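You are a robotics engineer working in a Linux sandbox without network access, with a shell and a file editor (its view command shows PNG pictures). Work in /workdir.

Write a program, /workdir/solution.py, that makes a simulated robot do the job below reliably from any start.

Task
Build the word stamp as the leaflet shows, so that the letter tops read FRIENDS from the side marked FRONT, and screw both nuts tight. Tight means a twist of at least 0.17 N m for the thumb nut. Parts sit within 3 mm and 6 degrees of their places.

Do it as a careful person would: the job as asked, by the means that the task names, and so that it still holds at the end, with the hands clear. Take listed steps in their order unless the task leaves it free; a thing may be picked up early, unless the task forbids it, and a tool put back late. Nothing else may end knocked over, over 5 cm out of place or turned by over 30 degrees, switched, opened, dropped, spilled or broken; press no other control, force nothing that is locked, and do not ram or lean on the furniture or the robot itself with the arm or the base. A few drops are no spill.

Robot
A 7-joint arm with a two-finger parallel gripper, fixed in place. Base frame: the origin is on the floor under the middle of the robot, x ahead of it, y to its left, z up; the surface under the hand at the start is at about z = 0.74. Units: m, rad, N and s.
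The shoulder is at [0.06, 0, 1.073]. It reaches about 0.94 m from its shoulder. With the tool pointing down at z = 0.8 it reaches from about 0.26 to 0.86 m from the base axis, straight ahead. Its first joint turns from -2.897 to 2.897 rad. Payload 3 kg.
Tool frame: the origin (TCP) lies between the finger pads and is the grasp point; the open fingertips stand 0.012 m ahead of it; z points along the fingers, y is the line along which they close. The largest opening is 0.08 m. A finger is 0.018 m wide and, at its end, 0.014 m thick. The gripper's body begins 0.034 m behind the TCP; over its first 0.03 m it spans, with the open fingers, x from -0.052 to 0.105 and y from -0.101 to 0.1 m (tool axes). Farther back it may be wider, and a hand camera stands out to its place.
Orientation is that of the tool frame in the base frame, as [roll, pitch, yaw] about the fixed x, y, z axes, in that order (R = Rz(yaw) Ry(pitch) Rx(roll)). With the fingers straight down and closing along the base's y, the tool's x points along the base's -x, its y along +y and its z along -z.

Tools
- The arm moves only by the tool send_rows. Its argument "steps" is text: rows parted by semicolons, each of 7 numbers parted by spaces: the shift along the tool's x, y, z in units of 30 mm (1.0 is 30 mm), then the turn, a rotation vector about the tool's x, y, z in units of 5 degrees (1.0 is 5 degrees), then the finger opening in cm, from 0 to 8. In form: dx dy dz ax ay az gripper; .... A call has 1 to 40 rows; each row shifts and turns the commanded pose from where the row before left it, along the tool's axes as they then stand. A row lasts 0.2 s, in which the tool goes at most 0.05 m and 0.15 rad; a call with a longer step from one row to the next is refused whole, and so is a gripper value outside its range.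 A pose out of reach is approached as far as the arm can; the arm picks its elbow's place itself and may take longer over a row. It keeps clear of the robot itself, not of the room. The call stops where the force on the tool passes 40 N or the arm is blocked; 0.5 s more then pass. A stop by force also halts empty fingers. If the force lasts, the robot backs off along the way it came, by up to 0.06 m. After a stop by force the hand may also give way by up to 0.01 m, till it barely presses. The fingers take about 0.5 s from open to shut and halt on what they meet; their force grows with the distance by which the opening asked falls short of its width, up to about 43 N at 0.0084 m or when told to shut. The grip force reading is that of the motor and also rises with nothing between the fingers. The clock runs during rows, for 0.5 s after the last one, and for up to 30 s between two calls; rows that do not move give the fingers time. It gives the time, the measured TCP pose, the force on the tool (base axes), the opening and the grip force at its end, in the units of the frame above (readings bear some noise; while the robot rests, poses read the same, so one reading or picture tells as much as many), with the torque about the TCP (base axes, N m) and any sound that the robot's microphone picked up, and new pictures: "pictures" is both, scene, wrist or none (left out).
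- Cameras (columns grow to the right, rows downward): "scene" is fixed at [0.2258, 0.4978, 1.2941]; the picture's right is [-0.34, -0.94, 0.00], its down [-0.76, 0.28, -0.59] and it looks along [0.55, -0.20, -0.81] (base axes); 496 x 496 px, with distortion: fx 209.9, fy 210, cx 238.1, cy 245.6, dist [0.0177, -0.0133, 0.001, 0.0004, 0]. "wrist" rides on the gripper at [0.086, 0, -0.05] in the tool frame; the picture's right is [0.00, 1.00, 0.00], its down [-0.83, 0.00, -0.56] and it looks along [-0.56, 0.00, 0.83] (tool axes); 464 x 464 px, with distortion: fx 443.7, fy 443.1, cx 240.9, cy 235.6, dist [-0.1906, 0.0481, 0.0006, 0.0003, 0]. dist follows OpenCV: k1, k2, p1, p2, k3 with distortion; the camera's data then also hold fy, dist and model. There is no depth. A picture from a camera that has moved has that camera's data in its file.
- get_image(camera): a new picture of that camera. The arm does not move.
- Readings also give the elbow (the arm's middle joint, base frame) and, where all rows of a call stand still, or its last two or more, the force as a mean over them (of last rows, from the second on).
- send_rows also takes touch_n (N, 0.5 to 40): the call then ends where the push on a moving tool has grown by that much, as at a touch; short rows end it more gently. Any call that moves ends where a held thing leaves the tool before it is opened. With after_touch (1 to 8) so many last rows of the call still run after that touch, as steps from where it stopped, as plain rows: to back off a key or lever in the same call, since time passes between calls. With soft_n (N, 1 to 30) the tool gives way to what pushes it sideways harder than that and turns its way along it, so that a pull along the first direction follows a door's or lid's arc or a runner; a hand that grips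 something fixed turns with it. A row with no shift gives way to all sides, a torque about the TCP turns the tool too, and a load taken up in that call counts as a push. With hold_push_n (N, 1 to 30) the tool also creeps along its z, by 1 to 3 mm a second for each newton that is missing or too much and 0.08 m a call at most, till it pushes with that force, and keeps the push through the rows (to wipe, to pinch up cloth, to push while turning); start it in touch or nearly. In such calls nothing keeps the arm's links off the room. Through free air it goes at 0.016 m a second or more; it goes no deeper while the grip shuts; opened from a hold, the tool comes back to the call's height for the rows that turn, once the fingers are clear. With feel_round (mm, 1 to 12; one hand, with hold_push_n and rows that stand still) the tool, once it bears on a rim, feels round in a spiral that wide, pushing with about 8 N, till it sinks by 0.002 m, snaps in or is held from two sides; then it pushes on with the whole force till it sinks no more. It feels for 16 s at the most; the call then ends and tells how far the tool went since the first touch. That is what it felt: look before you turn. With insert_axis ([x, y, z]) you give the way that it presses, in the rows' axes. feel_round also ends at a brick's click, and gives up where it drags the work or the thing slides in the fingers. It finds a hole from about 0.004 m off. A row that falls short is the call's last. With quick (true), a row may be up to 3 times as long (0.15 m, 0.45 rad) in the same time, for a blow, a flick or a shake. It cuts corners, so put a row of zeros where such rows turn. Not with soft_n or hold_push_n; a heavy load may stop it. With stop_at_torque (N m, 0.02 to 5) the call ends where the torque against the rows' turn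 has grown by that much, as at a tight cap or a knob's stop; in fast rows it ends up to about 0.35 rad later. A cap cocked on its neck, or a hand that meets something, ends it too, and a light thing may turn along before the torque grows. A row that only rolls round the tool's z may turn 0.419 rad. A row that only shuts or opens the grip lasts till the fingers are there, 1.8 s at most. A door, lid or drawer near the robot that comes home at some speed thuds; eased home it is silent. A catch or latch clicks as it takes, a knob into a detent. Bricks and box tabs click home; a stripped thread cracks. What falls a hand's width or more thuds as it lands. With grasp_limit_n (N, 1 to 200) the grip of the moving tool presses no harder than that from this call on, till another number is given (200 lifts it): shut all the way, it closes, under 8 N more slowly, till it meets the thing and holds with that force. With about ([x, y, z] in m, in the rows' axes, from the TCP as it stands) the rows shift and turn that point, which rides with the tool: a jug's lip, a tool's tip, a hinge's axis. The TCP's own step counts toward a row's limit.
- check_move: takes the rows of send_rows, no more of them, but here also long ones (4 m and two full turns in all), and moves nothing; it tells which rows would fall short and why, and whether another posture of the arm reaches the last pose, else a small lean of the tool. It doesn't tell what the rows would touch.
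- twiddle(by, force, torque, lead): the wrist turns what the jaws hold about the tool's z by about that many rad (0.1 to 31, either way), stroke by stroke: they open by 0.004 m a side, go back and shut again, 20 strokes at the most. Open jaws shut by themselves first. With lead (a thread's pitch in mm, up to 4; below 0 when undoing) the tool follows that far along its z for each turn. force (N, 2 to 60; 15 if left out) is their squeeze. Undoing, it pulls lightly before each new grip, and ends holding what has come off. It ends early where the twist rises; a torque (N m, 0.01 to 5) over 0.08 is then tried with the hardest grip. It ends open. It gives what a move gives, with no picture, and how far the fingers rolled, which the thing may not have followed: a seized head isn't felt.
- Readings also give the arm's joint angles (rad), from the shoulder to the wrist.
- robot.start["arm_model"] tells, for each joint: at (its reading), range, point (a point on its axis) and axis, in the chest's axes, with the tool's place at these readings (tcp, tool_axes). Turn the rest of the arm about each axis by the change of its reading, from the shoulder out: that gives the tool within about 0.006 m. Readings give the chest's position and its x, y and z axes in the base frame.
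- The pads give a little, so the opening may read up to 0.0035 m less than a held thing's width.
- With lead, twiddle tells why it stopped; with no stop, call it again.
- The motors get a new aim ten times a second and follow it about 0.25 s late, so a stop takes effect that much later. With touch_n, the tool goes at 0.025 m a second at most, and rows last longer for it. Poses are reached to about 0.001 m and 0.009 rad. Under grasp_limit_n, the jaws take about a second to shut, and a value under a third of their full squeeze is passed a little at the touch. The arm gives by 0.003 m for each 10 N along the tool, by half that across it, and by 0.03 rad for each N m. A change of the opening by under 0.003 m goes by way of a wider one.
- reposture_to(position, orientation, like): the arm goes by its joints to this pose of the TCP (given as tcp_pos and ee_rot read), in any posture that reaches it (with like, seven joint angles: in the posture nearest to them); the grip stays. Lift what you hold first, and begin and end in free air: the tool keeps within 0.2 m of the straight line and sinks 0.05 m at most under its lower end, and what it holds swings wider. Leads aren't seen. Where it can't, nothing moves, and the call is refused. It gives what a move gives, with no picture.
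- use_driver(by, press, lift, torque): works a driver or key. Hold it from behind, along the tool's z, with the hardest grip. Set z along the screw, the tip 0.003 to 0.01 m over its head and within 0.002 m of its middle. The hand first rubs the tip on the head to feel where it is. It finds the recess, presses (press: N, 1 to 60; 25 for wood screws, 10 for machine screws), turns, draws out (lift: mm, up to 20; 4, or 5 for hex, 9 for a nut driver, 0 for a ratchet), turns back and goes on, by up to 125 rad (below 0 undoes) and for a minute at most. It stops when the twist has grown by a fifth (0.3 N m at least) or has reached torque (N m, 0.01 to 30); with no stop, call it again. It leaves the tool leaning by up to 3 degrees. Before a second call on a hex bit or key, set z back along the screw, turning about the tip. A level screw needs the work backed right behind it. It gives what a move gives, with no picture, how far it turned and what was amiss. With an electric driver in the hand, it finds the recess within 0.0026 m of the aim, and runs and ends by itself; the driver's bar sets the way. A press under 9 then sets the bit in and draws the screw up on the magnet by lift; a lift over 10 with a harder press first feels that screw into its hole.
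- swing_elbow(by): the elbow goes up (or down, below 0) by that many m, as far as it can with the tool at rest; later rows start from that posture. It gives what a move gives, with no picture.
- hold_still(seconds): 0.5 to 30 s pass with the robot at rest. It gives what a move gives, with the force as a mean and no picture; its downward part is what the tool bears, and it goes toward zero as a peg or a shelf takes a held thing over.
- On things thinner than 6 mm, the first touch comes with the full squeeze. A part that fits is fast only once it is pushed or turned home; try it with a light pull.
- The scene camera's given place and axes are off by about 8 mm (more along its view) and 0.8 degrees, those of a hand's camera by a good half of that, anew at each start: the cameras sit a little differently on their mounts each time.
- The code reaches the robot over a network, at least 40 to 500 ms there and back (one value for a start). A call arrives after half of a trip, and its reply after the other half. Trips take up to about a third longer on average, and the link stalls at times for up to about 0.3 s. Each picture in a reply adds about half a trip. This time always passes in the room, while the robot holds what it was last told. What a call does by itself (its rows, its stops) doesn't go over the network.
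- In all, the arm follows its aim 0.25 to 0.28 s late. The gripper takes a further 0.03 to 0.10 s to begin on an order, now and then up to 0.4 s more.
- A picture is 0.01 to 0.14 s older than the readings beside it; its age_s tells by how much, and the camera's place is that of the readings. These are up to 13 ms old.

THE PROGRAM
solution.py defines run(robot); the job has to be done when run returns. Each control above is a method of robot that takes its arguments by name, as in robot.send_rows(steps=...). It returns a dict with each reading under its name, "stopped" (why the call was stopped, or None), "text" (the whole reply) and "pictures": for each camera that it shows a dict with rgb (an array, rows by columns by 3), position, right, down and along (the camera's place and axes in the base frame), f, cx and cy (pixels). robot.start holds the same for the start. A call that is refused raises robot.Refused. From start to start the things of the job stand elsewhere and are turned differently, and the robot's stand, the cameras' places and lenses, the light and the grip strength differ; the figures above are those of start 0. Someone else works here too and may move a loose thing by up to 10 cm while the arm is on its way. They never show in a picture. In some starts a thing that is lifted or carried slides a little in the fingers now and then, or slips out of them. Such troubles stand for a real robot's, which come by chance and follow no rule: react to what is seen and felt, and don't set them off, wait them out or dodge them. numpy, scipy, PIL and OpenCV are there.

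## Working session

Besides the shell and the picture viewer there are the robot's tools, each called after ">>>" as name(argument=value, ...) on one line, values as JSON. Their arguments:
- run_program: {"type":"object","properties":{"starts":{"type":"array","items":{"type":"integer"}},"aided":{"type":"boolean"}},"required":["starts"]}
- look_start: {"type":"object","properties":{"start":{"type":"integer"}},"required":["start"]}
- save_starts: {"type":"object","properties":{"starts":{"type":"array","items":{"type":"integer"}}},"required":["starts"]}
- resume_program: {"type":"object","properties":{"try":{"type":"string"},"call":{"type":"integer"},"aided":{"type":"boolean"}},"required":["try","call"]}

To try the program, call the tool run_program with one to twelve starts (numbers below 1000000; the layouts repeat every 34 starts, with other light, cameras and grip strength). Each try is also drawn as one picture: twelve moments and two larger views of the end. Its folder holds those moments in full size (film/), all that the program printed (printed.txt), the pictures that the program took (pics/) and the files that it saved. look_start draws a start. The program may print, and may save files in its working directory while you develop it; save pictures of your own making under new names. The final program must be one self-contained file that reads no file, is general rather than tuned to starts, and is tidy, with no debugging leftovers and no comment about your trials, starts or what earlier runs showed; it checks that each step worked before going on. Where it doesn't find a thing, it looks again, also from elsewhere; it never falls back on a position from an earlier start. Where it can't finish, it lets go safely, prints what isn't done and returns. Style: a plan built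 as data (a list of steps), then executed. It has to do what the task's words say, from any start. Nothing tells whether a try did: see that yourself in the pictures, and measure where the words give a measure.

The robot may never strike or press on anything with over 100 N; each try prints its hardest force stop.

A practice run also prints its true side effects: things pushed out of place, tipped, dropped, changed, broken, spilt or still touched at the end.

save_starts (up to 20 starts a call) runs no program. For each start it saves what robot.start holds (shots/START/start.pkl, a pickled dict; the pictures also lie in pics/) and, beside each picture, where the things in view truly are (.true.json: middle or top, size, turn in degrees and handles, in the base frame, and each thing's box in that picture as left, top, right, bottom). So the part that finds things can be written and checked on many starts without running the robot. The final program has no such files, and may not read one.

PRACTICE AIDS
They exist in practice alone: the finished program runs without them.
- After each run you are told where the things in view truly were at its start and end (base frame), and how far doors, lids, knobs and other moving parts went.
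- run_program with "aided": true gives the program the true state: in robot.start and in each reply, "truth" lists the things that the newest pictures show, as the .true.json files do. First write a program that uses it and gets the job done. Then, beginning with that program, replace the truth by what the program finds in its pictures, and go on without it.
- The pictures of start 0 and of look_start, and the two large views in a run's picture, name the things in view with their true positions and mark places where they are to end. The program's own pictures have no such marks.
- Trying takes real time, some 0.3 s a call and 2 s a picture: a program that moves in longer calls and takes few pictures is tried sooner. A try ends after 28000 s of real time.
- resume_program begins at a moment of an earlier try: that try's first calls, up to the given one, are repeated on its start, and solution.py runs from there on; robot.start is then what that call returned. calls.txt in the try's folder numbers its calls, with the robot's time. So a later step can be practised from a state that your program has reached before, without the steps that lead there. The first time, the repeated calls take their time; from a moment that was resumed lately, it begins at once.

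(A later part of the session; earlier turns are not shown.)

View /workdir/dev/a.png

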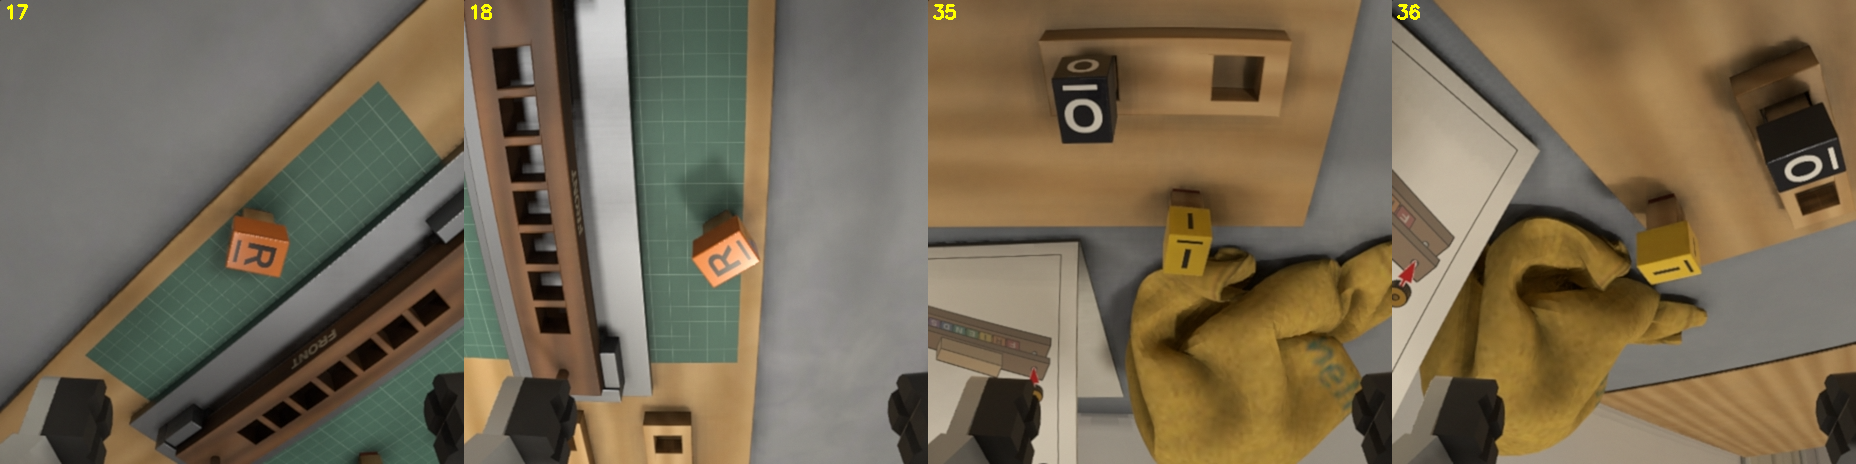

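```bash
cd /workdir; ls; ls dev src runs | head -150; wc -l src/*.py
```

```text
dev
pics
runs
shots
solution.py
src
start0
dev:
a.png
b.png
base.py
col.pkl
col.py
collect.py
data.py
dry.py
ed.py
ev.sh
exp1.py
exp2.py
exp3.py
geo.py
geo2.py
harness.py
ins.py
lay.py
lay2.py
lg.sh
lib.py
m1.py
m2.py
mk.sh
mont.py
ov.py
rec2.txt
rect.py
show.py
sim.py
src_013
src_015
t1.py
t_bar.py
t_board.py
t_cal.py
t_cam.py
t_dead.py
t_flip.py
t_geo3.py
t_hand.py
t_nut.py
t_nut2.py
t_paint.py
t_plan.py
t_rec.py
t_reloc.py
t_seat.py
t_sur.py
t_top.py
t_travel.py
t_why.py
top.py
tt
tw.sh
wall.py
x0.npy

runs:
002_start1
004_start0
005_start14
006_start0
007_start10
007_start8
008_start10
008_start38
008_start45
008_start49
008_start51
008_start52
008_start56
008_start8
009_start0
009_start21
009_start24
009_start29
009_start33
010_start0
010_start5
010_start8
011_start0
011_start44
011_start5
011_start56
011_start67
011_start8
012_start44
013_start103
013_start104
013_start105
013_start106
013_start108
013_start113
013_start114
013_start117
013_start119
013_start129
013_start130
013_start132
014_start143
014_start145
014_start149
014_start150
014_start152
014_start154
014_start155
014_start156
014_start157
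014_start159
015_start149
015_start152
015_start154
015_start160
016_start161
016_start162
016_start163
016_start164
016_start165
016_start166
016_start167
016_start168
016_start169
016_start170
016_start171
016_start172

src:
a_base.py
b_kit.py
c_view.py
d_find.py
e_arm.py
f_bench.py
g_hold.py
h_steps.py
  131 src/a_base.py
  193 src/b_kit.py
  230 src/c_view.py
  277 src/d_find.py
  158 src/e_arm.py
  182 src/f_bench.py
  147 src/g_hold.py
  305 src/h_steps.py
 1623 total
```

```bash
cd /workdir; cat src/a_base.py src/b_kit.py src/c_view.py
```

```text
"""Builds the word stamp FRIENDS: seven letter pegs, the handle bar and two thumb nuts.

Poses are 4 x 4 matrices in the bench frame. Its origin is the middle of the letter frame's top,
x runs along the word, y away from the FRONT side and z up. Lengths are in m, angles in degrees.
"""
from dataclasses import dataclass, replace
from functools import cached_property, lru_cache
from itertools import compress, product

import cv2
import numpy as np
from numpy.linalg import inv, norm
from scipy.spatial import ConvexHull
from scipy.spatial.transform import Rotation


class Trouble(Exception):
    """A step did not work out."""


class BoardMoved(Trouble):
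    """The board has to be found anew."""


# ---------------------------------------------------------------- geometry

UP = np.array([0.0, 0.0, 1.0])


def pose(axes=np.eye(3), origin=(0, 0, 0)):
    T = np.eye(4)
    T[:3, :3], T[:3, 3] = axes, origin
    return T


def shift(x=0.0, y=0.0, z=0.0):
    return pose(origin=(x, y, z))


def turn(axis, angle):
    return pose(Rotation.from_euler(axis, angle, degrees=True).as_matrix())


def twist(d):
    """The pose given by a shift (m) and a rotation vector (rad)."""
    return pose(cv2.Rodrigues(np.array(d[3:6], float))[0], d[:3])


def rotvec(T):
    return Rotation.from_matrix(T[..., :3, :3]).as_rotvec()


def apply(T, points):
    return np.asarray(points) @ T[:3, :3].T + T[:3, 3]


def unit(v):
    return v / np.maximum(norm(v, axis=-1, keepdims=True), 1e-12)


def angle_between(a, b):
    return np.degrees(np.arccos(np.clip(np.sum(unit(a) * unit(b), -1), -1, 1)))


def raising(direction):
    """The least turn that makes a direction point up."""
    axis = np.cross(direction, UP)
    axis = unit(axis) if norm(axis) > 1e-6 else np.array([0.0, 1.0, 0.0])
    return twist([0, 0, 0, *axis * np.radians(angle_between(direction, UP))])


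def heading_of(v):
    return np.degrees(np.arctan2(v[1], v[0]))


def wrap(angle):
    return (angle + 180) % 360 - 180


def hand_pose(point, heading, lean=0.0):
    """Fingers down at point, the camera facing heading; a positive lean lifts the camera's side."""
    return shift(*point) @ turn("z", heading) @ turn("y", 180 + lean)


def span(*limits):
    """A box (pose, half sizes) from its x, y and z ranges."""
    low, high = np.array(limits, float).T
    return shift(*(low + high) / 2), (high - low) / 2


def placed(T, boxes):
    return [(T @ B, half) for B, half in boxes]


def swollen(boxes, margin):
    return [(B, half + margin) for B, half in boxes]


def skin(boxes, step):
    """Points that cover the faces of boxes."""
    points = []
    for B, half in boxes:
        ticks = [np.linspace(-h, h, int(np.ceil(2 * h / step)) + 1) for h in half]
        grid = np.stack(np.meshgrid(*ticks), -1).reshape(-1, 3)
        points.append(apply(B, grid[np.isclose(abs(grid), half).any(1)]))
    return np.vstack(points)


def distance(points, boxes):
    """The least distance from any of the points to any of the boxes."""
    low, high, least = points.min(0), points.max(0), 0.05
    for B, half in boxes:
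        reach = abs(B[:3, :3]) @ half + least
        if np.all(B[:3, 3] + reach > low) and np.all(B[:3, 3] - reach < high):
            outside = np.maximum(abs((points - B[:3, 3]) @ B[:3, :3]) - half, 0)
            least = min(least, np.sqrt(np.einsum("ij,ij->i", outside, outside).min()))
    return least


def hidden(points, eye, boxes):
    """Which points have one of the boxes between them and the eye."""
    covered = np.zeros(len(points), bool)
    for B, half in boxes:
        start = (points - B[:3, 3]) @ B[:3, :3]
        way = (eye - points) @ B[:3, :3] + 1e-12
        a, b = (1e-4 - half - start) / way, (half - 1e-4 - start) / way
        leave = np.maximum(a, b).min(1)
        covered |= (np.minimum(a, b).max(1) < leave) & (leave > 0)
    return covered


# ---------------------------------------------------------------- the kit and the hand

@dataclass
class Prism:
    """An upright piece of a thing: its paint, its outline (counterclockwise) and its lower and upper level.
    The mouth of a hole is a flat piece that opens upward (hole is 1) or downward (-1)."""
    paint: str
    outline: np.ndarray
    low: float
    high: float
    hole: int = 0

    def ring(self, z):
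        return np.c_[self.outline, np.full(len(self.outline), z)]

    @cached_property
    def corners(self):
        return np.vstack([self.ring(self.low), self.ring(self.high)])

    @cached_property
    def box(self):
        return span(*zip(self.corners.min(0), self.corners.max(0)))

    def open_to(self, eye):
        return self.hole * (eye[2] - self.high) >= 0

    def edges(self, eye, step):
        """Points on the edges that face the eye, their tangents, and which lie on the silhouette."""
        top, bottom = self.ring(self.high), self.ring(self.low)
        side = np.roll(top, -1, 0) - top
        facing = np.sum(np.cross(side, [0, 0, 1]) * (eye - top), 1) > 0
        if self.high == self.low:
            lines = [(top, side, np.full(len(top), self.open_to(eye)), False)]
        else:
            before = np.roll(facing, 1)
            creased = ~(facing & before) | (len(top) == 4)
            lines = [(top, side, facing, eye[2] > self.high), (bottom, side, facing, eye[2] < self.low),
                     (bottom, top - bottom, facing & creased, before & creased)]
        starts, ways = (np.vstack([line[k] for line in lines]) for k in (0, 1))
        faces = np.concatenate([one.astype(int) + other for _, _, one, other in lines])
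        counts = np.where(faces > 0, np.clip(norm(ways, axis=1) / step, 1, 60), 0).astype(int)
        line = np.repeat(np.arange(len(counts)), counts)
        share = (np.arange(len(line)) - (counts.cumsum() - counts)[line] + 1) / (counts[line] + 1)
        return starts[line] + share[:, None] * ways[line], unit(ways[line]), faces[line] == 1


def block(paint, half_x, half_y, low, high, at=(0, 0), hole=0):
    return Prism(paint, np.array([(1, 1), (-1, 1), (-1, -1), (1, -1)]) * (half_x, half_y) + at, low, high, hole)


def disc(paint, radius, low, high, at=(0, 0), hole=0):
    angles = np.radians(np.arange(0, 360, 12 if radius > 0.005 else 22.5))
    return Prism(paint, radius * np.c_[np.cos(angles), np.sin(angles)] + at, low, high, hole)


@dataclass
class Site:
    """Where a part can be gripped: a frame whose y is the closing line, the half sizes (x, z) of the face
    that a pad meets, the width between the pads, how little it is liked, the width added if it is askew,
    and the level in the part that the fingertips have to stay over."""
    frame: np.ndarray
    face: tuple
    width: float
    cost: float = 0.0
    skew: float = 0.0
    ledge: float = -1.0


@dataclass(eq=False)
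class Part:
    """A loose part. It is known by its first piece and may lie as in rests. It can be fitted from the
    hand poses in fitting (each with a cost), which grip it as the first site does."""
    name: str
    pieces: list
    rests: list
    sites: list
    fitting: list
    seat: np.ndarray
    letter: str = ""
    pose: np.ndarray = None
    fitted: bool = False

    @property
    def shape(self):
        return [piece.box for piece in self.pieces if not piece.hole]

    @property
    def corners(self):
        return np.vstack([piece.corners for piece in self.pieces])

    @property
    def middle(self):
        return self.pieces[0].box[0][:3, 3]

    @property
    def length(self):
        return 2 * self.pieces[0].box[1][0]

    @property
    def long(self):
        return bool(self.length > 0.1)

    def boxes(self):
        return placed(self.pose, self.shape)


BOARD_Z, TABLE_Z = -0.030, -0.039
SOCKET_PITCH, STUD_X, STUD_TOP, THREAD_TOP, THREAD_PITCH = 0.0195, 0.092, 0.045, 0.034, 0.001
PEG_TOP, PEG_LENGTH, BAR_TOP, NUT_HEIGHT = 0.018, 0.0368, 0.028, 0.015
WORD = dict(zip("FRIENDS", ("red", "orange", "yellow", "green", "teal", "blue", "purple")))


def make_peg(letter):
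    """A peg's origin is the middle of its top; it reads along x."""
    pieces = [block(WORD[letter], 0.0087, 0.0119, -0.0177, 0), block("wood", 0.00725, 0.00725, -0.035, -0.0177),
              block("rubber", 0.00645, 0.00645, -PEG_LENGTH, -0.035)]
    rests = [np.eye(4), turn("x", 180), turn("y", 90), turn("x", 90), turn("x", 73)]
    sites = [*[Site(shift(z=-0.0088) @ turn("z", a), (0.0087, 0.0088), 0.0238) for a in (0, 180)],
             *[Site(shift(z=-0.0088) @ turn("z", a), (0.0119, 0.0088), 0.0174) for a in (90, 270)],
             *[Site(shift(z=-PEG_LENGTH / 2) @ turn("x", a), (0.0064, 0.0064), PEG_LENGTH, 1) for a in (90, 270)]]
    sites += [replace(site, frame=site.frame @ turn("z", a), cost=3, skew=0.006) for site in sites[:4] for a in (-18, 18)]
    fitting = [(hand_pose((x, 0, z), heading), (heading == 0) + 200 * (x + z + 0.001))
               for x, z, heading in product((0.003, 0.006), (-0.004, -0.001, 0.002), (180, 0))]
    seat = shift((list(WORD).index(letter) - 3) * SOCKET_PITCH, 0, PEG_TOP)
    return Part(f"peg {letter}", pieces, rests, sites, fitting, seat, letter)


def make_bar():
    """The bar's origin is the middle of its underside."""
    pieces = [block("brown", 0.108, 0.014, 0, 0.01), block("wood", 0.044, 0.0098, 0.01, 0.031),
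              *[disc("brown", 0.0034, 0.01, 0.01, (x, 0), hole=1) for x in (-STUD_X, STUD_X)]]
    sites = [*[Site(turn("z", a) @ shift(x, 0, 0.021) @ turn("x", roll), (0.009, 0.007), 0.0198,
                    10 * abs(x) + abs(roll) / 6, abs(roll) / 4000, 0.0128)
               for x, a, roll in product((0, -0.03, 0.03), (0, 180), (0, -10, 10, -20, 20))],
             *[Site(turn("z", a) @ shift(x, 0, 0.005), (0.009, 0.005), 0.028, 25 * abs(x))
               for x, a in product((-0.095, -0.065, 0.065, 0.095), (0, 180))],
             *[Site(turn("z", a) @ shift(x, y, 0.005) @ turn("x", 90), (0.009, 0.007), 0.01, 25 * abs(x))
               for x, y, a in product((-0.075, -0.057, 0.057, 0.075), (-0.007, 0.007), (0, 180))]]
    fitting = [(turn("z", a) @ hand_pose((x, 0, 0.026), 180), 20 * abs(x - 0.022))
               for x, a in product((0.022, 0.01, 0, -0.015, -0.028, 0.03), (0, 180))]
    return Part("handle bar", pieces, [np.eye(4)], sites, fitting, shift(z=PEG_TOP))


def make_nut(name, x):
    """A nut's origin is the middle of its flat side; its seat is where the stud's thread begins."""
    pieces = [disc("brass", 0.0108, -0.01, 0), disc("brass", 0.0066, -NUT_HEIGHT, -0.01),
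              disc("brass", 0.0031, 0, 0, hole=1), disc("brass", 0.0031, -NUT_HEIGHT, -NUT_HEIGHT, hole=-1)]
    rests = [np.eye(4), turn("x", 180), turn("x", 90), turn("x", 45)]
    sites = [Site(shift(z=-0.005) @ turn("z", a), (0.003, 0.005), 0.0216) for a in range(0, 360, 15)]
    fitting = [(hand_pose((0, 0, z), a), 200 * z) for z, a in product((0, 0.003), range(0, 360, 15))]
    return Part(name, pieces, rests, sites, fitting, shift(x, 0, THREAD_TOP + NUT_HEIGHT))


FRAME = block("brown", 0.108, 0.018, -0.014, 0)
SOCKETS = [block("brown", 0.00765, 0.00765, 0, 0, (k * SOCKET_PITCH, 0), hole=1) for k in range(-3, 4)]
STUDS = [disc("steel", 0.003, 0, STUD_TOP, (x, 0)) for x in (-STUD_X, STUD_X)]
PLATE = block("steel", 0.1298, 0.0416, BOARD_Z, -0.0226)
MAT = block("mat", 0.11, 0.128, BOARD_Z, BOARD_Z, (0, 0.035))
LANDMARKS = [FRAME, *SOCKETS, *STUDS, PLATE, MAT]
BOARD = span((-0.37, 0.37), (-0.105, 0.175), (TABLE_Z - 0.02, BOARD_Z))
TABLE = span((-2, 2), (-2, 2), (TABLE_Z - 0.2, TABLE_Z))
WALLS = [span((0.57, 0.8), (-2, 2), (-1, 1)), span((-2, 2), (0.41, 0.6), (-1, 1))]
CLUTTER = span((-0.6, 0.6), (-0.4, 0.42), (TABLE_Z, 0.022))
LAYBY = span((-0.54, 0.5), (-0.32, -0.1), (TABLE_Z, TABLE_Z))
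CLAMP = span((-0.118, 0.118), (-0.028, 0.028), (BOARD_Z, -0.004))
RACKS = [span((-0.345, end), (y - 0.016, y + 0.016), (BOARD_Z, -0.018))
         for y, end in ((-0.05, -0.15), (0.02, -0.15), (0.09, -0.254))]
RACK_SLOTS = [(x, y) for y, n in ((-0.05, 4), (0.02, 4), (0.09, 2)) for x in -0.326 + 0.0522 * np.arange(n)]
PINS = [span((x - 0.002, x + 0.002), (-0.042, -0.038), (BOARD_Z, -0.019)) for x in (0.20, 0.27)]
FIXTURES = [FRAME.box, PLATE.box, CLAMP, *[stud.box for stud in STUDS], *RACKS, *PINS]

# The hand, in the tool frame.
CAMERA = shift(0.086, 0, -0.05) @ turn("y", -34.2) @ turn("z", 90)
HAND_BODY = skin([span((-0.022, 0.022), (-0.102, 0.102), (-0.06, -0.034)),
                  span((-0.032, 0.032), (-0.102, 0.102), (-0.16, -0.06)),
                  span((-0.053, -0.03), (-0.025, 0.025), (-0.095, -0.047)),
                  (CAMERA @ shift(z=-0.011), np.array([0.02, 0.014, 0.013]))], 0.006)
HAND_NECK = skin([span((-0.047, 0.047), (-0.047, 0.047), (-0.29, -0.1))], 0.02)


def fingers(gap):
    """The two fingers as boxes in the tool frame."""
    finger = [span((-0.009, 0.009), (gap / 2, gap / 2 + 0.014), (-0.012, 0.012)),
              span((-0.0105, 0.0105), (gap / 2 + 0.002, gap / 2 + 0.021), (-0.022, -0.012)),
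              span((-0.0105, 0.0105), (gap / 2, gap / 2 + 0.027), (-0.036, -0.022))]
    return finger + placed(turn("z", 180), finger)


def floor_under(point):
    """The level of the board or the table under a point."""
    return BOARD_Z if np.all(abs(point - BOARD[0][:3, 3])[:2] < BOARD[1][:2]) else TABLE_Z


# ---------------------------------------------------------------- pictures

# Each paint's ranges of hue (degrees) and saturation, under white light.
PAINTS = {
    "red": [(-7, 14, 0.25, 1)], "orange": [(18, 29.5, 0.64, 1)], "yellow": [(40.5, 52, 0.45, 1)],
    "green": [(88, 135, 0.2, 1)], "teal": [(162, 188, 0.25, 1)], "blue": [(200, 234, 0.14, 1)],
    "purple": [(258, 332, 0.11, 1)], "rubber": [(-2, 18, 0.35, 1)], "wood": [(29, 39, 0.33, 0.7)],
    "brown": [(15, 28.5, 0.15, 0.62)], "brass": [(31, 47, 0.68, 1), (42, 68, 0.25, 1)],
    "mat": [(136, 162, 0.13, 0.4)], "steel": [(-360, 360, -1, 0.12)], "paper": [(30, 75, 0.075, 0.26)],
}


class View:
    """A picture with its camera's pose. mount corrects the given pose, in the camera's axes."""

    def __init__(self, picture, place=np.eye(4), mount=np.zeros(6), white=np.ones(3), hand=np.eye(4), gap=None):
        self.picture, self.paints = picture, {}
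        self.rgb = (picture["rgb"] / white).astype(np.float32)
        self.given = pose(np.c_[picture["right"], picture["down"], picture["along"]], picture["position"])
        self.focal = np.array([picture["f"], picture.get("fy", picture["f"])])
        self.centre = np.array([picture["cx"], picture["cy"]])
        self.dist = np.array(picture.get("dist", np.zeros(5)), float)
        self.hand, self.gap = hand, gap
        self.locate(place, mount)

    def locate(self, place, mount):
        self.place, self.pose = place, inv(place) @ self.given @ twist(mount)
        self.eye = self.pose[:3, 3]
        return self

    @property
    def fingers(self):
        return [] if self.gap is None else swollen(placed(inv(self.place) @ self.hand, fingers(self.gap)), 0.001)

    def project(self, points):
        d = (np.asarray(points) - self.eye) @ self.pose[:3, :3]
        depth = np.maximum(d[..., 2], 1e-3)
        x, y = d[..., 0] / depth, d[..., 1] / depth
        k1, k2, p1, p2, k3 = self.dist
        r = np.minimum(x * x + y * y, 3.0)
        gain = 1 + r * (k1 + r * (k2 + r * k3))
        bent = [x * gain + 2 * p1 * x * y + p2 * (r + 2 * x * x), y * gain + p1 * (r + 2 * y * y) + 2 * p2 * x * y]
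        return np.clip(np.stack(bent, -1) * self.focal + self.centre, -2000, 2000)

    def ray(self, pixel):
        flat = (np.array(pixel, float) - self.centre) / self.focal
        x, y = cv2.undistortPoints(flat.reshape(1, 1, 2), np.eye(3), self.dist).ravel()
        return unit(self.pose[:3, :3] @ [x, y, 1])

    def scale(self, point):
        """Pixels per metre at a point."""
        return self.focal[0] / norm(point - self.eye)

    def inside(self, pixels, margin=4):
        return np.all((pixels > margin) & (pixels < np.array(self.rgb.shape[1::-1]) - margin), -1)

    def rectify(self, image, xs, ys, z):
        """The image as seen from above on the level z; rows follow ys, columns xs."""
        X, Y = np.meshgrid(xs, ys)
        return sample(image, self.project(np.stack([X, Y, np.full_like(X, z)], -1)), cv2.BORDER_CONSTANT)

    @cached_property
    def hsv(self):
        return cv2.cvtColor(cv2.GaussianBlur(self.rgb, (0, 0), 0.7) / 255, cv2.COLOR_RGB2HSV).transpose(2, 0, 1)

    @cached_property
    def clear(self):
        """1 where the fingers don't cover the picture."""
        mask = np.ones(self.rgb.shape[:2], np.float32)
        for box in self.fingers:
            fill(mask, self.project(skin([box], 1.0)), 0)
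        return mask

    def painted(self, paint, near=None):
        """How much each pixel looks like a paint, from 0 to 1. Print on a thing at near is painted over."""
        size = 1 if near is None else 2 * int(0.0017 * self.scale(near)) + 3
        if (paint, size) not in self.paints:
            hue, saturation, value = self.hsv
            match = np.zeros_like(hue)
            for first, last, pale, deep in PAINTS[paint]:
                inside = np.minimum(((last - first) / 2 - abs(wrap(hue - (first + last) / 2))) / 3,
                                    np.minimum(saturation - pale, deep + 0.05 * (deep == 1) - saturation) / 0.08)
                match = np.maximum(match, np.clip(np.minimum(inside + 0.5, value / 0.05 - 1), 0, 1))
            kernel = cv2.getStructuringElement(cv2.MORPH_ELLIPSE, (size, size))
            self.paints[paint, size] = cv2.morphologyEx(match * self.clear, cv2.MORPH_CLOSE, kernel)
        return self.paints[paint, size]


def white_point(views):
    """The light's tint, from the grey table."""
    pixels = np.vstack([view.picture["rgb"][::4, ::4].reshape(-1, 3) for view in views]).astype(float)
    high, low = pixels.max(1), pixels.min(1)
    grey = pixels[(low > 0.8 * high) & (high > 60) & (high < 225)]
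    return np.median(grey / grey.mean(1, keepdims=True), 0)


def fill(image, pixels, value):
    cv2.fillConvexPoly(image, cv2.convexHull(np.round(pixels * 8).astype(np.int32)), value, shift=3)


def sample(image, pixels, border=cv2.BORDER_REPLICATE):
    grid = pixels.astype(np.float32).reshape(len(pixels), -1, 2)
    values = cv2.remap(image, grid, None, cv2.INTER_LINEAR, borderMode=border)
    return values.reshape(pixels.shape[:-1] + image.shape[2:])


# ---------------------------------------------------------------- fitting a known shape to pictures

def visible_edges(view, pieces, T, blockers):
    """For each piece of a thing at T: its edge points in sight, their pixels, the picture's way out of the
    piece at each, and which of them lie on its silhouette."""
    eye, blockers = apply(inv(T), view.eye), placed(inv(T), list(blockers) + view.fingers)
    for piece in pieces:
        middle = piece.box[0][:3, 3]
        points, tangents, rim = piece.edges(eye, 5 / view.scale(apply(T, middle)))
        solids = [other.box for other in pieces if other is not piece and other.high > other.low]
        pixels = view.project(apply(T, points))
        keep = view.inside(pixels) & ~hidden(points, eye, solids + blockers)
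        if keep.any():
            across = unit(view.project(apply(T, points + 1e-4 * tangents)) - pixels)[:, ::-1] * [1, -1]
            outward = np.sum(across * (view.project(apply(T, points + 0.01 * (points - middle))) - pixels), 1)
            across *= np.where((outward < 0) != bool(piece.hole), -1, 1)[:, None]
            yield piece, points[keep], pixels[keep], across[keep], rim[keep]


def find_steps(image, pixels, across, reach, falling):
    """Near each pixel, the offset of the image's steepest fall (or change), and its height."""
    offsets = np.arange(-reach - 1, reach + 1.01, 0.5)
    line = pixels[:, None] + offsets[:, None] * across[:, None]
    profile = sum(sample(image, line + k * (across[:, ::-1] * [1, -1])[:, None]) for k in (-1, 0, 1)) / 3
    steps, offsets = profile[:, :-4] - profile[:, 4:], offsets[2:-2]
    steps = steps if falling else norm(steps, axis=-1)
    rows, i = np.arange(len(steps)), (steps * np.exp(-0.5 * (offsets / reach) ** 2)).argmax(1)
    inner = np.clip(i, 1, len(offsets) - 2)
    a, b, c = (steps[rows, inner + k] for k in (-1, 0, 1))
    return offsets[inner] + 0.5 * np.clip(0.5 * (a - c) / np.minimum(a - 2 * b + c, -1e-6), -1, 1), b * (i == inner)


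def edge_marks(view, pieces, T, blockers, reach):
    """Pairs a thing's edge points with edges in the picture: over a wide reach with the ends of its paint,
    over a narrow one with any change of colour. Gives points, pixels and directions, and the points' count."""
    marks, count = [np.zeros((0, 7))], 0
    for piece, points, pixels, across, rim in visible_edges(view, pieces, T, blockers):
        if reach > 3:
            offset, height = find_steps(paint_of(view, piece, T), pixels, across, reach, True)
            use = rim & (height > 0.25) & (piece is pieces[0] or piece.paint != pieces[0].paint)
        else:
            offset, height = find_steps(view.rgb, pixels, across, reach, False)
            use = height > 7
        marks.append(np.c_[points, pixels + offset[:, None] * across, across][use])
        count += len(points)
    return np.vstack(marks), count


def paint_of(view, piece, T):
    return view.painted(piece.paint, T[:3, 3] if piece.paint in WORD.values() else None)


def misses(view, T, marks):
    """How far, in pixels, the marked points of a thing at T lie off their edges."""
    return np.sum((view.project(apply(T, marks[:, :3])) - marks[:, 3:5]) * marks[:, 5:], 1)


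def robust_fit(residuals, spreads, tolerance, start):
    """The parameters, each with its expected spread about 0, that suit the residuals best."""
    spreads = np.maximum(spreads, 1e-9)
    d = start / spreads
    base = residuals(start) / tolerance
    J = np.stack([(residuals((d + 1e-3 * e) * spreads) / tolerance - base) / 1e-3 for e in np.eye(len(d))], 1)
    step = np.zeros(len(d))
    for slack in (16, 8, 4, 2, 1, 1, 1, 1):
        weighed = J.T / (1 + (base + J @ step) ** 2 / slack)
        step = -np.linalg.solve(weighed @ J + np.eye(len(d)), weighed @ base + d)
    return (d + step) * spreads


def refine(views, pieces, T, spreads, blockers=(), reaches=(10, 7, 4, 2.5, 2), axes=np.eye(3)):
    """Moves a thing from T till its edges meet those in the views; gives its pose and the share of edges met.
    spreads are its expected shifts (m) and turns (rad) along and about the axes."""
    pivot, d = pose(axes, apply(T, pieces[0].box[0][:3, 3])), np.zeros(6)

    def moved(d):
        return pivot @ twist(d) @ inv(pivot) @ T

    def residuals(d):
        trial = moved(d)
        return np.concatenate([misses(view, trial, m) for view, m in zip(views, marks)])

    for reach in reaches:
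        marks, counts = zip(*[edge_marks(view, pieces, moved(d), blockers, reach) for view in views])
        d = robust_fit(residuals, spreads, 0.3 * reach, d)
    return moved(d), np.sum(abs(residuals(d)) < 1.2) / max(sum(counts), 1)


def slide_onto_paint(view, pieces, T, reach, blockers=()):
    """Shifts a thing level, by up to reach, to where its silhouette best meets the ends of its paint."""
    step = max(2 / view.scale(T[:3, 3]), reach / 12)
    ticks = np.arange(-reach, reach + step / 2, step)
    moves = np.stack(np.meshgrid(ticks, ticks, [0.0]), -1).reshape(-1, 1, 3)
    score = -norm(moves[:, 0], axis=1) / reach
    for piece, points, _, across, rim in visible_edges(view, pieces, T, blockers):
        if rim.any():
            paint, pixels = paint_of(view, piece, T), view.project(apply(T, points[rim]) + moves)
            fall = sample(paint, pixels - 3 * across[rim]) - sample(paint, pixels + 3 * across[rim])
            score += np.sum(fall * view.inside(pixels), 1)
    return shift(*moves[score.argmax(), 0]) @ T


def agreement(view, pieces, T):
    """The area (m2) of a thing at T that shows the right paint less that which doesn't, and the whole area."""
    eye = apply(inv(T), view.eye)
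    pieces = sorted((p for p in pieces if p.open_to(eye)), key=lambda p: -abs(eye[2] - (p.low + p.high) / 2))
    hulls = [view.project(apply(T, piece.corners)) for piece in pieces]
    size = view.rgb.shape[1::-1]
    low, high = np.clip(np.vstack(hulls).min(0), 0, size).astype(int), np.clip(np.vstack(hulls).max(0) + 2, 0, size).astype(int)
    if min(high - low) < 1:
        return np.zeros(2)
    window = np.s_[low[1]:high[1], low[0]:high[0]]
    labels, sums = np.zeros((high - low)[::-1], np.uint8), np.zeros(2)
    for k, hull in enumerate(hulls, 1):
        fill(labels, hull - low, k)
    labels[view.clear[window] == 0] = 0
    for k, piece in enumerate(pieces, 1):
        if not piece.hole:
            paint = paint_of(view, piece, T)[window][labels == k]
            weight = {"wood": 0.4, "rubber": 1.5}.get(piece.paint, 1.0)
            sums += weight * np.array([2 * paint.sum() - paint.size, paint.size])
    return sums / view.scale(T[:3, 3]) ** 2
```

```bash
cd /workdir; cat src/d_find.py
```

```text
# ---------------------------------------------------------------- finding things

CELL = 0.003
MAP_X, MAP_Y = np.arange(-0.6, 0.6, CELL), np.arange(-0.39, 0.42, CELL)
MAP = np.stack(np.meshgrid(MAP_X, MAP_Y, [0.0]), -1)[:, :, 0]


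def on_map(image, points):
    """What a map of the table holds at points."""
    cells = np.clip(np.round((points[:, 1::-1] - MAP[0, 0, 1::-1]) / CELL).astype(int), 0, np.array(MAP.shape[:2]) - 1)
    return image[cells[:, 0], cells[:, 1]]


def over(points, box, margin=0.0):
    """Which points lie over or under a box."""
    return np.all(abs(apply(inv(box[0]), points))[..., :2] < box[1][:2] + margin, -1)


def sightings(part, views, taken):
    """Rough poses where the views show the part's paint in a patch of its size, the likeliest first.
    The boxes in taken are left out."""
    main, long = part.pieces[0], part.long
    seen = np.max([view.rectify(paint_of(view, main, np.eye(4)), MAP_X, MAP_Y, -0.022 if long else -0.012)
                   for view in views], 0)
    seen[np.any([over(MAP, box) for box in taken], 0)] = 0
    ticks = np.arange(-1, 1.001, 1 / round((part.length / 2 + 0.03) / CELL))
    grid = np.stack(np.meshgrid(ticks, ticks, [0.0]), -1)[:, :, 0] * (len(ticks) // 2) * CELL
    yaws, scores = np.arange(0, 180, 3 if long else 45), []
    for yaw in yaws:
        local = apply(turn("z", -yaw), grid)
        inside = over(local, main.box) & ~(long & (abs(local[..., 0]) < 0.045))
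        around = over(local, main.box, 0.012 if long else 0.022) & ~over(local, main.box, 0.004 if long else 0.012)
        scores.append(cv2.filter2D(seen, -1, inside / inside.sum() - 1.5 * around / around.sum()))
    best, found = np.max(scores, 0), []
    while best.max() > 0.25 and len(found) < 4:
        i = np.unravel_index(best.argmax(), best.shape)
        level = floor_under(MAP[i]) + (0.005 if long else 0.018)
        found.append(shift(*MAP[i][:2], level) @ turn("z", yaws[np.argmax([s[i] for s in scores])]) @ shift(*-part.middle))
        best[norm(MAP - MAP[i], axis=-1) < 0.012 + part.length / 2] = 0
    return found


def patch_ray(view, part, near):
    """The ray to the middle of the patch of a part's paint near a point, or None."""
    paint, scale = paint_of(view, part.pieces[0], shift(*near)), view.scale(near)
    solid = cv2.morphologyEx(np.uint8(paint > 0.5), cv2.MORPH_OPEN, np.ones((3, 3), np.uint8))
    bridge = 2 * int((0.008 if part.letter else 0.001) * scale) + 1
    solid = cv2.morphologyEx(solid, cv2.MORPH_CLOSE, np.ones((bridge, bridge), np.uint8))
    best = (0.05, None)
    for contour in cv2.findContours(solid, cv2.RETR_EXTERNAL, cv2.CHAIN_APPROX_SIMPLE)[0]:
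        moments = cv2.moments(cv2.convexHull(contour))
        area = moments["m00"] / scale ** 2 / 0.0005
        if area > 0.15:
            middle = np.array([moments["m10"], moments["m01"]]) / moments["m00"]
            weight = min(area, 1 / area) * np.exp(-0.5 * (norm(middle - view.project(near)) / scale / 0.02) ** 2)
            best = max(best, (weight, view.ray(middle)), key=lambda b: b[0])
    return best[1]


def lettering(views, part, T):
    """How well the top of a peg at T shows its letter and underline, from -1 to 1; None if it is out of sight."""
    ink = np.zeros((200, 200), np.uint8)
    cv2.putText(ink, part.letter, (30, 160), cv2.FONT_HERSHEY_SIMPLEX, 5, 255, 19)
    x, y, width, height = cv2.boundingRect(ink)
    half = 5 if part.letter == "I" else 22
    template = np.zeros((88, 62), np.float32)
    template[12:64, 31 - half:31 + half] = cv2.resize(ink[y:y + height, x:x + width], (2 * half, 52))
    template[73:80, 7:55] = 255
    template = cv2.GaussianBlur(template, (0, 0), 2.5) * (-1 if part.pieces[0].paint in ("orange", "yellow") else 1)
    face = apply(T, np.stack(np.meshgrid(np.arange(-30.5, 31), np.arange(43.5, -44, -1), [0.0]), -1)[:, :, 0] * 0.00025)
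    scores = []
    for view in views:
        pixels = view.project(face)
        if angle_between(view.eye - T[:3, 3], T[:3, 2]) < 72 and view.inside(pixels, 0).all():
            patch = sample(view.rgb.sum(-1), pixels)
            scores.append(cv2.matchTemplate(patch, template[3:-3, 3:-3], cv2.TM_CCOEFF_NORMED).max())
    return max(scores, default=None)


def judge(views, part, T):
    """Turns a peg at T to the way its letter reads. Gives the pose and its merit, in m2 of matching paint."""
    merit = sum(agreement(view, part.pieces, T)[0] for view in views) / len(views)
    if part.letter and lettering(views, part, T) is not None:
        reading, T = max(((lettering(views, part, U), U) for U in (T, T @ turn("z", 180))), key=lambda r: r[0])
        merit += 0.0003 * (reading - 0.35)
    return T, merit


def sweep_for_bar(views, part, rough):
    """The pose near a rough one, rolled and tilted at will, in which the bar's ends best cover its paint.
    The letter frame has the same paint, so it counts neither way."""
    ends = skin([(np.eye(4), part.shape[0][1] - 0.001)], 0.014)
    ends, beyond = ends[abs(ends[:, 0]) > 0.05], [(x, 0, 0) for x in (-0.113, 0.113)]
    points, weights = np.vstack([ends, beyond]), np.r_[np.full(len(ends), 1 / len(ends)), -0.05, -0.05]
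    paints = [paint_of(view, part.pieces[0], rough).copy() for view in views]
    for view, paint in zip(views, paints):
        for box in (FRAME.box, span((-0.108, 0.108), (-0.018, 0.018), (-0.0226, 0))):
            fill(paint, view.project(skin([box], 1.0)), 0.5)
    chance, spreads = np.random.default_rng(0), np.array([0.02, 0.02, 0.02, 25, 10, 8])
    guesses = np.array([[*apply(rough, part.middle), *Rotation.from_matrix(rough[:3, :3]).as_euler("xyz", degrees=True)]])
    for scale in np.geomspace(1, 0.03, 14):
        guesses = guesses[chance.integers(len(guesses), size=600)] + chance.normal(size=(600, 6)) * spreads * scale
        turns = Rotation.from_euler("xyz", guesses[:, 3:], degrees=True).as_matrix()
        cloud = points @ turns.transpose(0, 2, 1) + guesses[:, None, :3]
        scores = sum(sample(cv2.GaussianBlur(paint, (0, 0), 10 * scale + 1), view.project(cloud), cv2.BORDER_CONSTANT)
                     for view, paint in zip(views, paints)) @ weights
        scores -= 100 * np.maximum(TABLE_Z - 0.002 - cloud[..., 2].min(1), 0)
        best, guesses = scores.argmax(), guesses[np.argsort(-scores)[:30]]
    return pose(turns[best], guesses[0, :3]) @ shift(*-part.middle)


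def recognise(views, part, rough, blockers):
    """The pose of a part near a rough one, from views of several sides, and the share of its edges met;
    None if they don't show it."""
    near = apply(rough, part.middle)
    if part.long:
        trials = [slide_onto_paint(view, part.pieces, rough @ turn("z", a), 0.015) for view in views for a in (-2, 2)]
        for roll in (0, 90):
            T = sweep_for_bar(views, part, rough @ turn("x", roll))
            trials += [T, T @ shift(*part.middle) @ turn("x", 180) @ shift(*-part.middle)]
    else:
        rays = [(view.eye, way) for view in views if (way := patch_ray(view, part, near)) is not None]
        if len(rays) < 2:
            return None
        crosses = [np.eye(3) - np.outer(way, way) for _, way in rays]
        near = np.linalg.solve(sum(crosses) + 0.01 * np.eye(3), sum(c @ r[0] for c, r in zip(crosses, rays)) + 0.01 * near)
        trials = []
        for rest in part.rests:
            poses = [shift(*near) @ turn("z", yaw) @ rest @ shift(*-part.middle) for yaw in range(0, 360, 12)]
            merits = np.array([sum(agreement(view, part.pieces, T)[0] for view in views) for T in poses])
            peaks = [k for k in np.argsort(-merits) if merits[k] >= max(merits[k - 1], merits[(k + 1) % len(poses)])]
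            trials += [poses[k] for k in peaks[:3]]
    best = (-np.inf, None, 0)
    for trial in trials:
        T, share = refine(views, part.pieces, trial, [0.006] * 3 + [0.03, 0.03, 0.1], blockers)
        T, merit = judge(views, part, T)
        lowest = apply(T, part.corners)[:, 2].min() - floor_under(apply(T, part.middle))
        merit += 0.0004 * share - 0.08 * max(-lowest - 0.002, 0) - 0.01 * np.clip(lowest - 0.003, 0, 0.006)
        best = max(best, (merit, T, share), key=lambda b: b[0])
    return (squared_up(part, best[1]), best[2]) if shows(views, part, *best[1:]) else None


def shows(views, part, T, share):
    """Whether the views bear out a part's pose: its edges, its paint, which gloss may wash out, and its letter."""
    matching, whole = sum(agreement(view, part.pieces, T) for view in views)
    reading = lettering(views, part, T) if part.letter and T[2, 2] > 0.9 else None
    if reading is not None and reading < max(0.35, lettering(views, part, T @ turn("z", 180))):
        return False
    return share > 0.48 and matching > max(1.3 - 2 * share, -0.2) * whole


def squared_up(part, T):
    """The pose with a slight tilt, which is the measuring's own, taken out."""
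    axes = [2] if part.pieces[0].paint == "brass" else [0, 1, 2]
    up = max((sign * T[:3, k] for k in axes for sign in (-1, 1)), key=lambda axis: axis[2])
    if angle_between(up, UP) > (0.8 if part.long else 6):
        return T
    pivot = shift(*apply(T, part.middle))
    return pivot @ raising(up) @ inv(pivot) @ T


def follow(view, part, blockers):
    """The pose of a part that may have shifted a little, from one more view; None if it isn't there."""
    starts = part.pose, slide_onto_paint(view, part.pieces, part.pose, 0.008, blockers)
    spreads = [0.003, 0.003, 0.0002, 0, 0, 0.003 if part.long else 0.03]
    T, share = max((refine([view], part.pieces, T, spreads, blockers, reaches)
                    for T, reaches in zip(starts, [(2.5, 2, 2), (5, 2.5, 2)])), key=lambda r: r[1])
    return T if shows([view], part, T, share) else None


def find_board(view, z):
    """The bench frame as a picture in the base frame shows it (wooden board, green mat), and how well."""
    cell, size = 0.006, 70
    xs, ys = np.arange(-0.7, 1.5, cell), np.arange(-1.4, 1.4, cell)
    seen = view.rectify(np.ones(view.rgb.shape[:2], np.float32), xs, ys, z) > 0.99
    red, green, blue = view.rgb.transpose(2, 0, 1) / (view.rgb.sum(-1) + 40)
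    maps = [view.rectify(feature, xs, ys, z) for feature in (red - blue, green - red)]
    maps = [np.where(seen, flat - np.median(flat[seen]), 0).astype(np.float32) for flat in maps]
    ticks = np.arange(-size, size + 1) * cell
    grid = np.stack(np.meshgrid(ticks, ticks, [0.0]), -1)[:, :, 0]
    X, Y = np.meshgrid(xs[size:-size], ys[size:-size])
    best = (-np.inf, None)
    for yaw in range(-180, 180, 2):
        local = apply(turn("z", -yaw), grid)
        metal, board = over(local, PLATE.box), over(local, BOARD)
        mat, around = over(local, MAT.box) & ~metal, over(local, BOARD, 0.04) & ~board
        metal, mat, around, wood = (area / area.sum() for area in (metal, mat, around, board & ~mat & ~metal))
        templates = wood - (around + mat) / 2, 2 * mat - wood - (around + metal) / 2
        score = sum(cv2.matchTemplate(m, t.astype(np.float32), cv2.TM_CCORR) for m, t in zip(maps, templates))
        back = turn("z", yaw)[:2, 1]
        score[(X * back[0] + Y * back[1] < 0) | (np.hypot(X, Y) > 1.0)] = -1
        i = np.unravel_index(score.argmax(), score.shape)
        if score[i] > best[0]:
            best = (score[i], shift(X[i], Y[i], z - BOARD_Z) @ turn("z", yaw))
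    return best[1], best[0]


def fit_board(view, reach, blockers=()):
    """Where one view shows the board, in the bench frame as it stands, and the share of its edges met."""
    blockers, T = [CLAMP, *blockers], np.eye(4)
    if reach > 0.015:
        spins = [slide_onto_paint(view, LANDMARKS, turn("z", a), reach, blockers) for a in range(-4, 5, 2)]
        T = max((refine([view], LANDMARKS, T, [0.01, 0.01, 0.01, 0, 0, 0.03], blockers) for T in spins), key=lambda r: r[1])[0]
    elif reach > 0.003:
        T = slide_onto_paint(view, LANDMARKS, T, reach, blockers)
    spreads = [reach / 3, reach / 3, 0.001 if reach > 0.013 else 0.0001, 0, 0, reach]
    T, _ = refine([view], LANDMARKS, T, spreads, blockers, (7, 4, 2.5, 2))
    starts = [np.eye(4), *[shift(y=y) @ T for y in (-0.002, 0, 0.002)]]
    return max((refine([view], LANDMARKS, T, spreads, blockers, (2.5, 2, 2)) for T in starts), key=lambda r: r[1])


def calibrate(views, place, mount, level_spread):
    """Fits the board's place and the wrist camera's mount together; also gives the share of edges met."""
    marks, count = [], 0
    for view in views:
        T, _ = fit_board(view.locate(place, mount), 0.014)
        T, _ = refine([view], LANDMARKS, T, [0.006] * 3 + [0.01] * 3, [CLAMP])
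        found, expected = edge_marks(view, LANDMARKS, T, [CLAMP], 2)
        marks.append(found)
        count += expected

    def moved(d):
        return place @ twist([*d[:3], 0, 0, d[3]]), mount + d[4:]

    def residuals(d):
        return np.concatenate([misses(view.locate(*moved(d)), np.eye(4), m) for view, m in zip(views, marks)])

    d = np.zeros(10)
    for tolerance in (5, 2, 0.6, 0.6):
        d = robust_fit(residuals, [0.02, 0.02, level_spread, 0.05, *[0.005] * 3, *[0.008] * 3], tolerance, d)
    return *moved(d), np.sum(abs(residuals(d)) < 1.2) / max(count, 1)


def leaflet_box(x, y, yaw, half_width):
    """The leaflet, which leans back from the middle of its lower edge at x, y."""
    return shift(x, y, TABLE_Z) @ turn("z", yaw) @ turn("x", 54) @ shift(0, 0.165, -0.03), np.array([half_width, 0.17, 0.033])


def find_leaflet(views):
    """The leaflet's box from its lower edge, or None."""
    paper = np.max([view.rectify(view.painted("paper"), MAP_X, MAP_Y, TABLE_Z) for view in views], 0) > 0.5
    paper = cv2.morphologyEx(np.uint8(paper & (MAP[..., 1] > 0.17) & (abs(MAP[..., 0]) < 0.3)), cv2.MORPH_CLOSE, np.ones((3, 3), np.uint8))
    paper = cv2.morphologyEx(paper, cv2.MORPH_OPEN, np.ones((5, 5), np.uint8)) > 0
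    xs, ys = MAP_X[paper.any(0)], MAP_Y[paper.argmax(0)][paper.any(0)]
    if len(xs) < 0.3 / CELL:
        return None
    slope = max(np.arange(-0.15, 0.151, 0.01), key=lambda k: np.sum(abs(ys - k * xs - np.median(ys - k * xs)) < CELL))
    level = np.median(ys - slope * xs)
    left, right = xs[abs(ys - slope * xs - level) < 3 * CELL][[0, -1]]
    middle = (left + right) / 2
    return leaflet_box(middle, level + slope * middle - CELL, np.degrees(slope), 0.215 + abs(right - left - 0.42) / 2)


def find_cloths(views):
    """A height map of the big coloured things that lie beside the board."""
    shown, coloured = np.zeros(MAP.shape[:2]), np.zeros(MAP.shape[:2])
    for view in views:
        shown += view.rectify(view.clear, MAP_X, MAP_Y, TABLE_Z) > 0.99
        coloured += view.rectify(view.clear * (view.hsv[1] > 0.35), MAP_X, MAP_Y, TABLE_Z) > 0.5
    cloth = np.uint8((coloured > 0.6 * shown) & ~over(MAP, BOARD, 0.004) & (abs(MAP[..., 0]) < 0.55))
    cores = cv2.morphologyEx(cloth, cv2.MORPH_OPEN, np.ones((13, 13), np.uint8))
    cloth &= cv2.dilate(cores, np.ones((11, 11), np.uint8))
    depth = cv2.distanceTransform(cloth, cv2.DIST_L2, 3) * CELL
    return np.where(cloth, TABLE_Z + np.minimum(0.008 + 1.5 * depth, 0.06), -1.0)


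def find_spares(views):
    """Boxes for the other letters' pegs, which stand in the racks."""
    spares = []
    for x, y in RACK_SLOTS:
        top = skin([span((x - 0.005, x + 0.005), (y - 0.008, y + 0.008), (0.007, 0.007))], 0.002)
        if all(sample(view.painted(paint, top[0]), view.project(top), cv2.BORDER_CONSTANT).mean() < 0.6
               for view in views for paint in ("wood", *WORD.values())):
            spares.append(span((x - 0.009, x + 0.009), (y - 0.012, y + 0.012), (BOARD_Z, 0.007)))
    return spares
```

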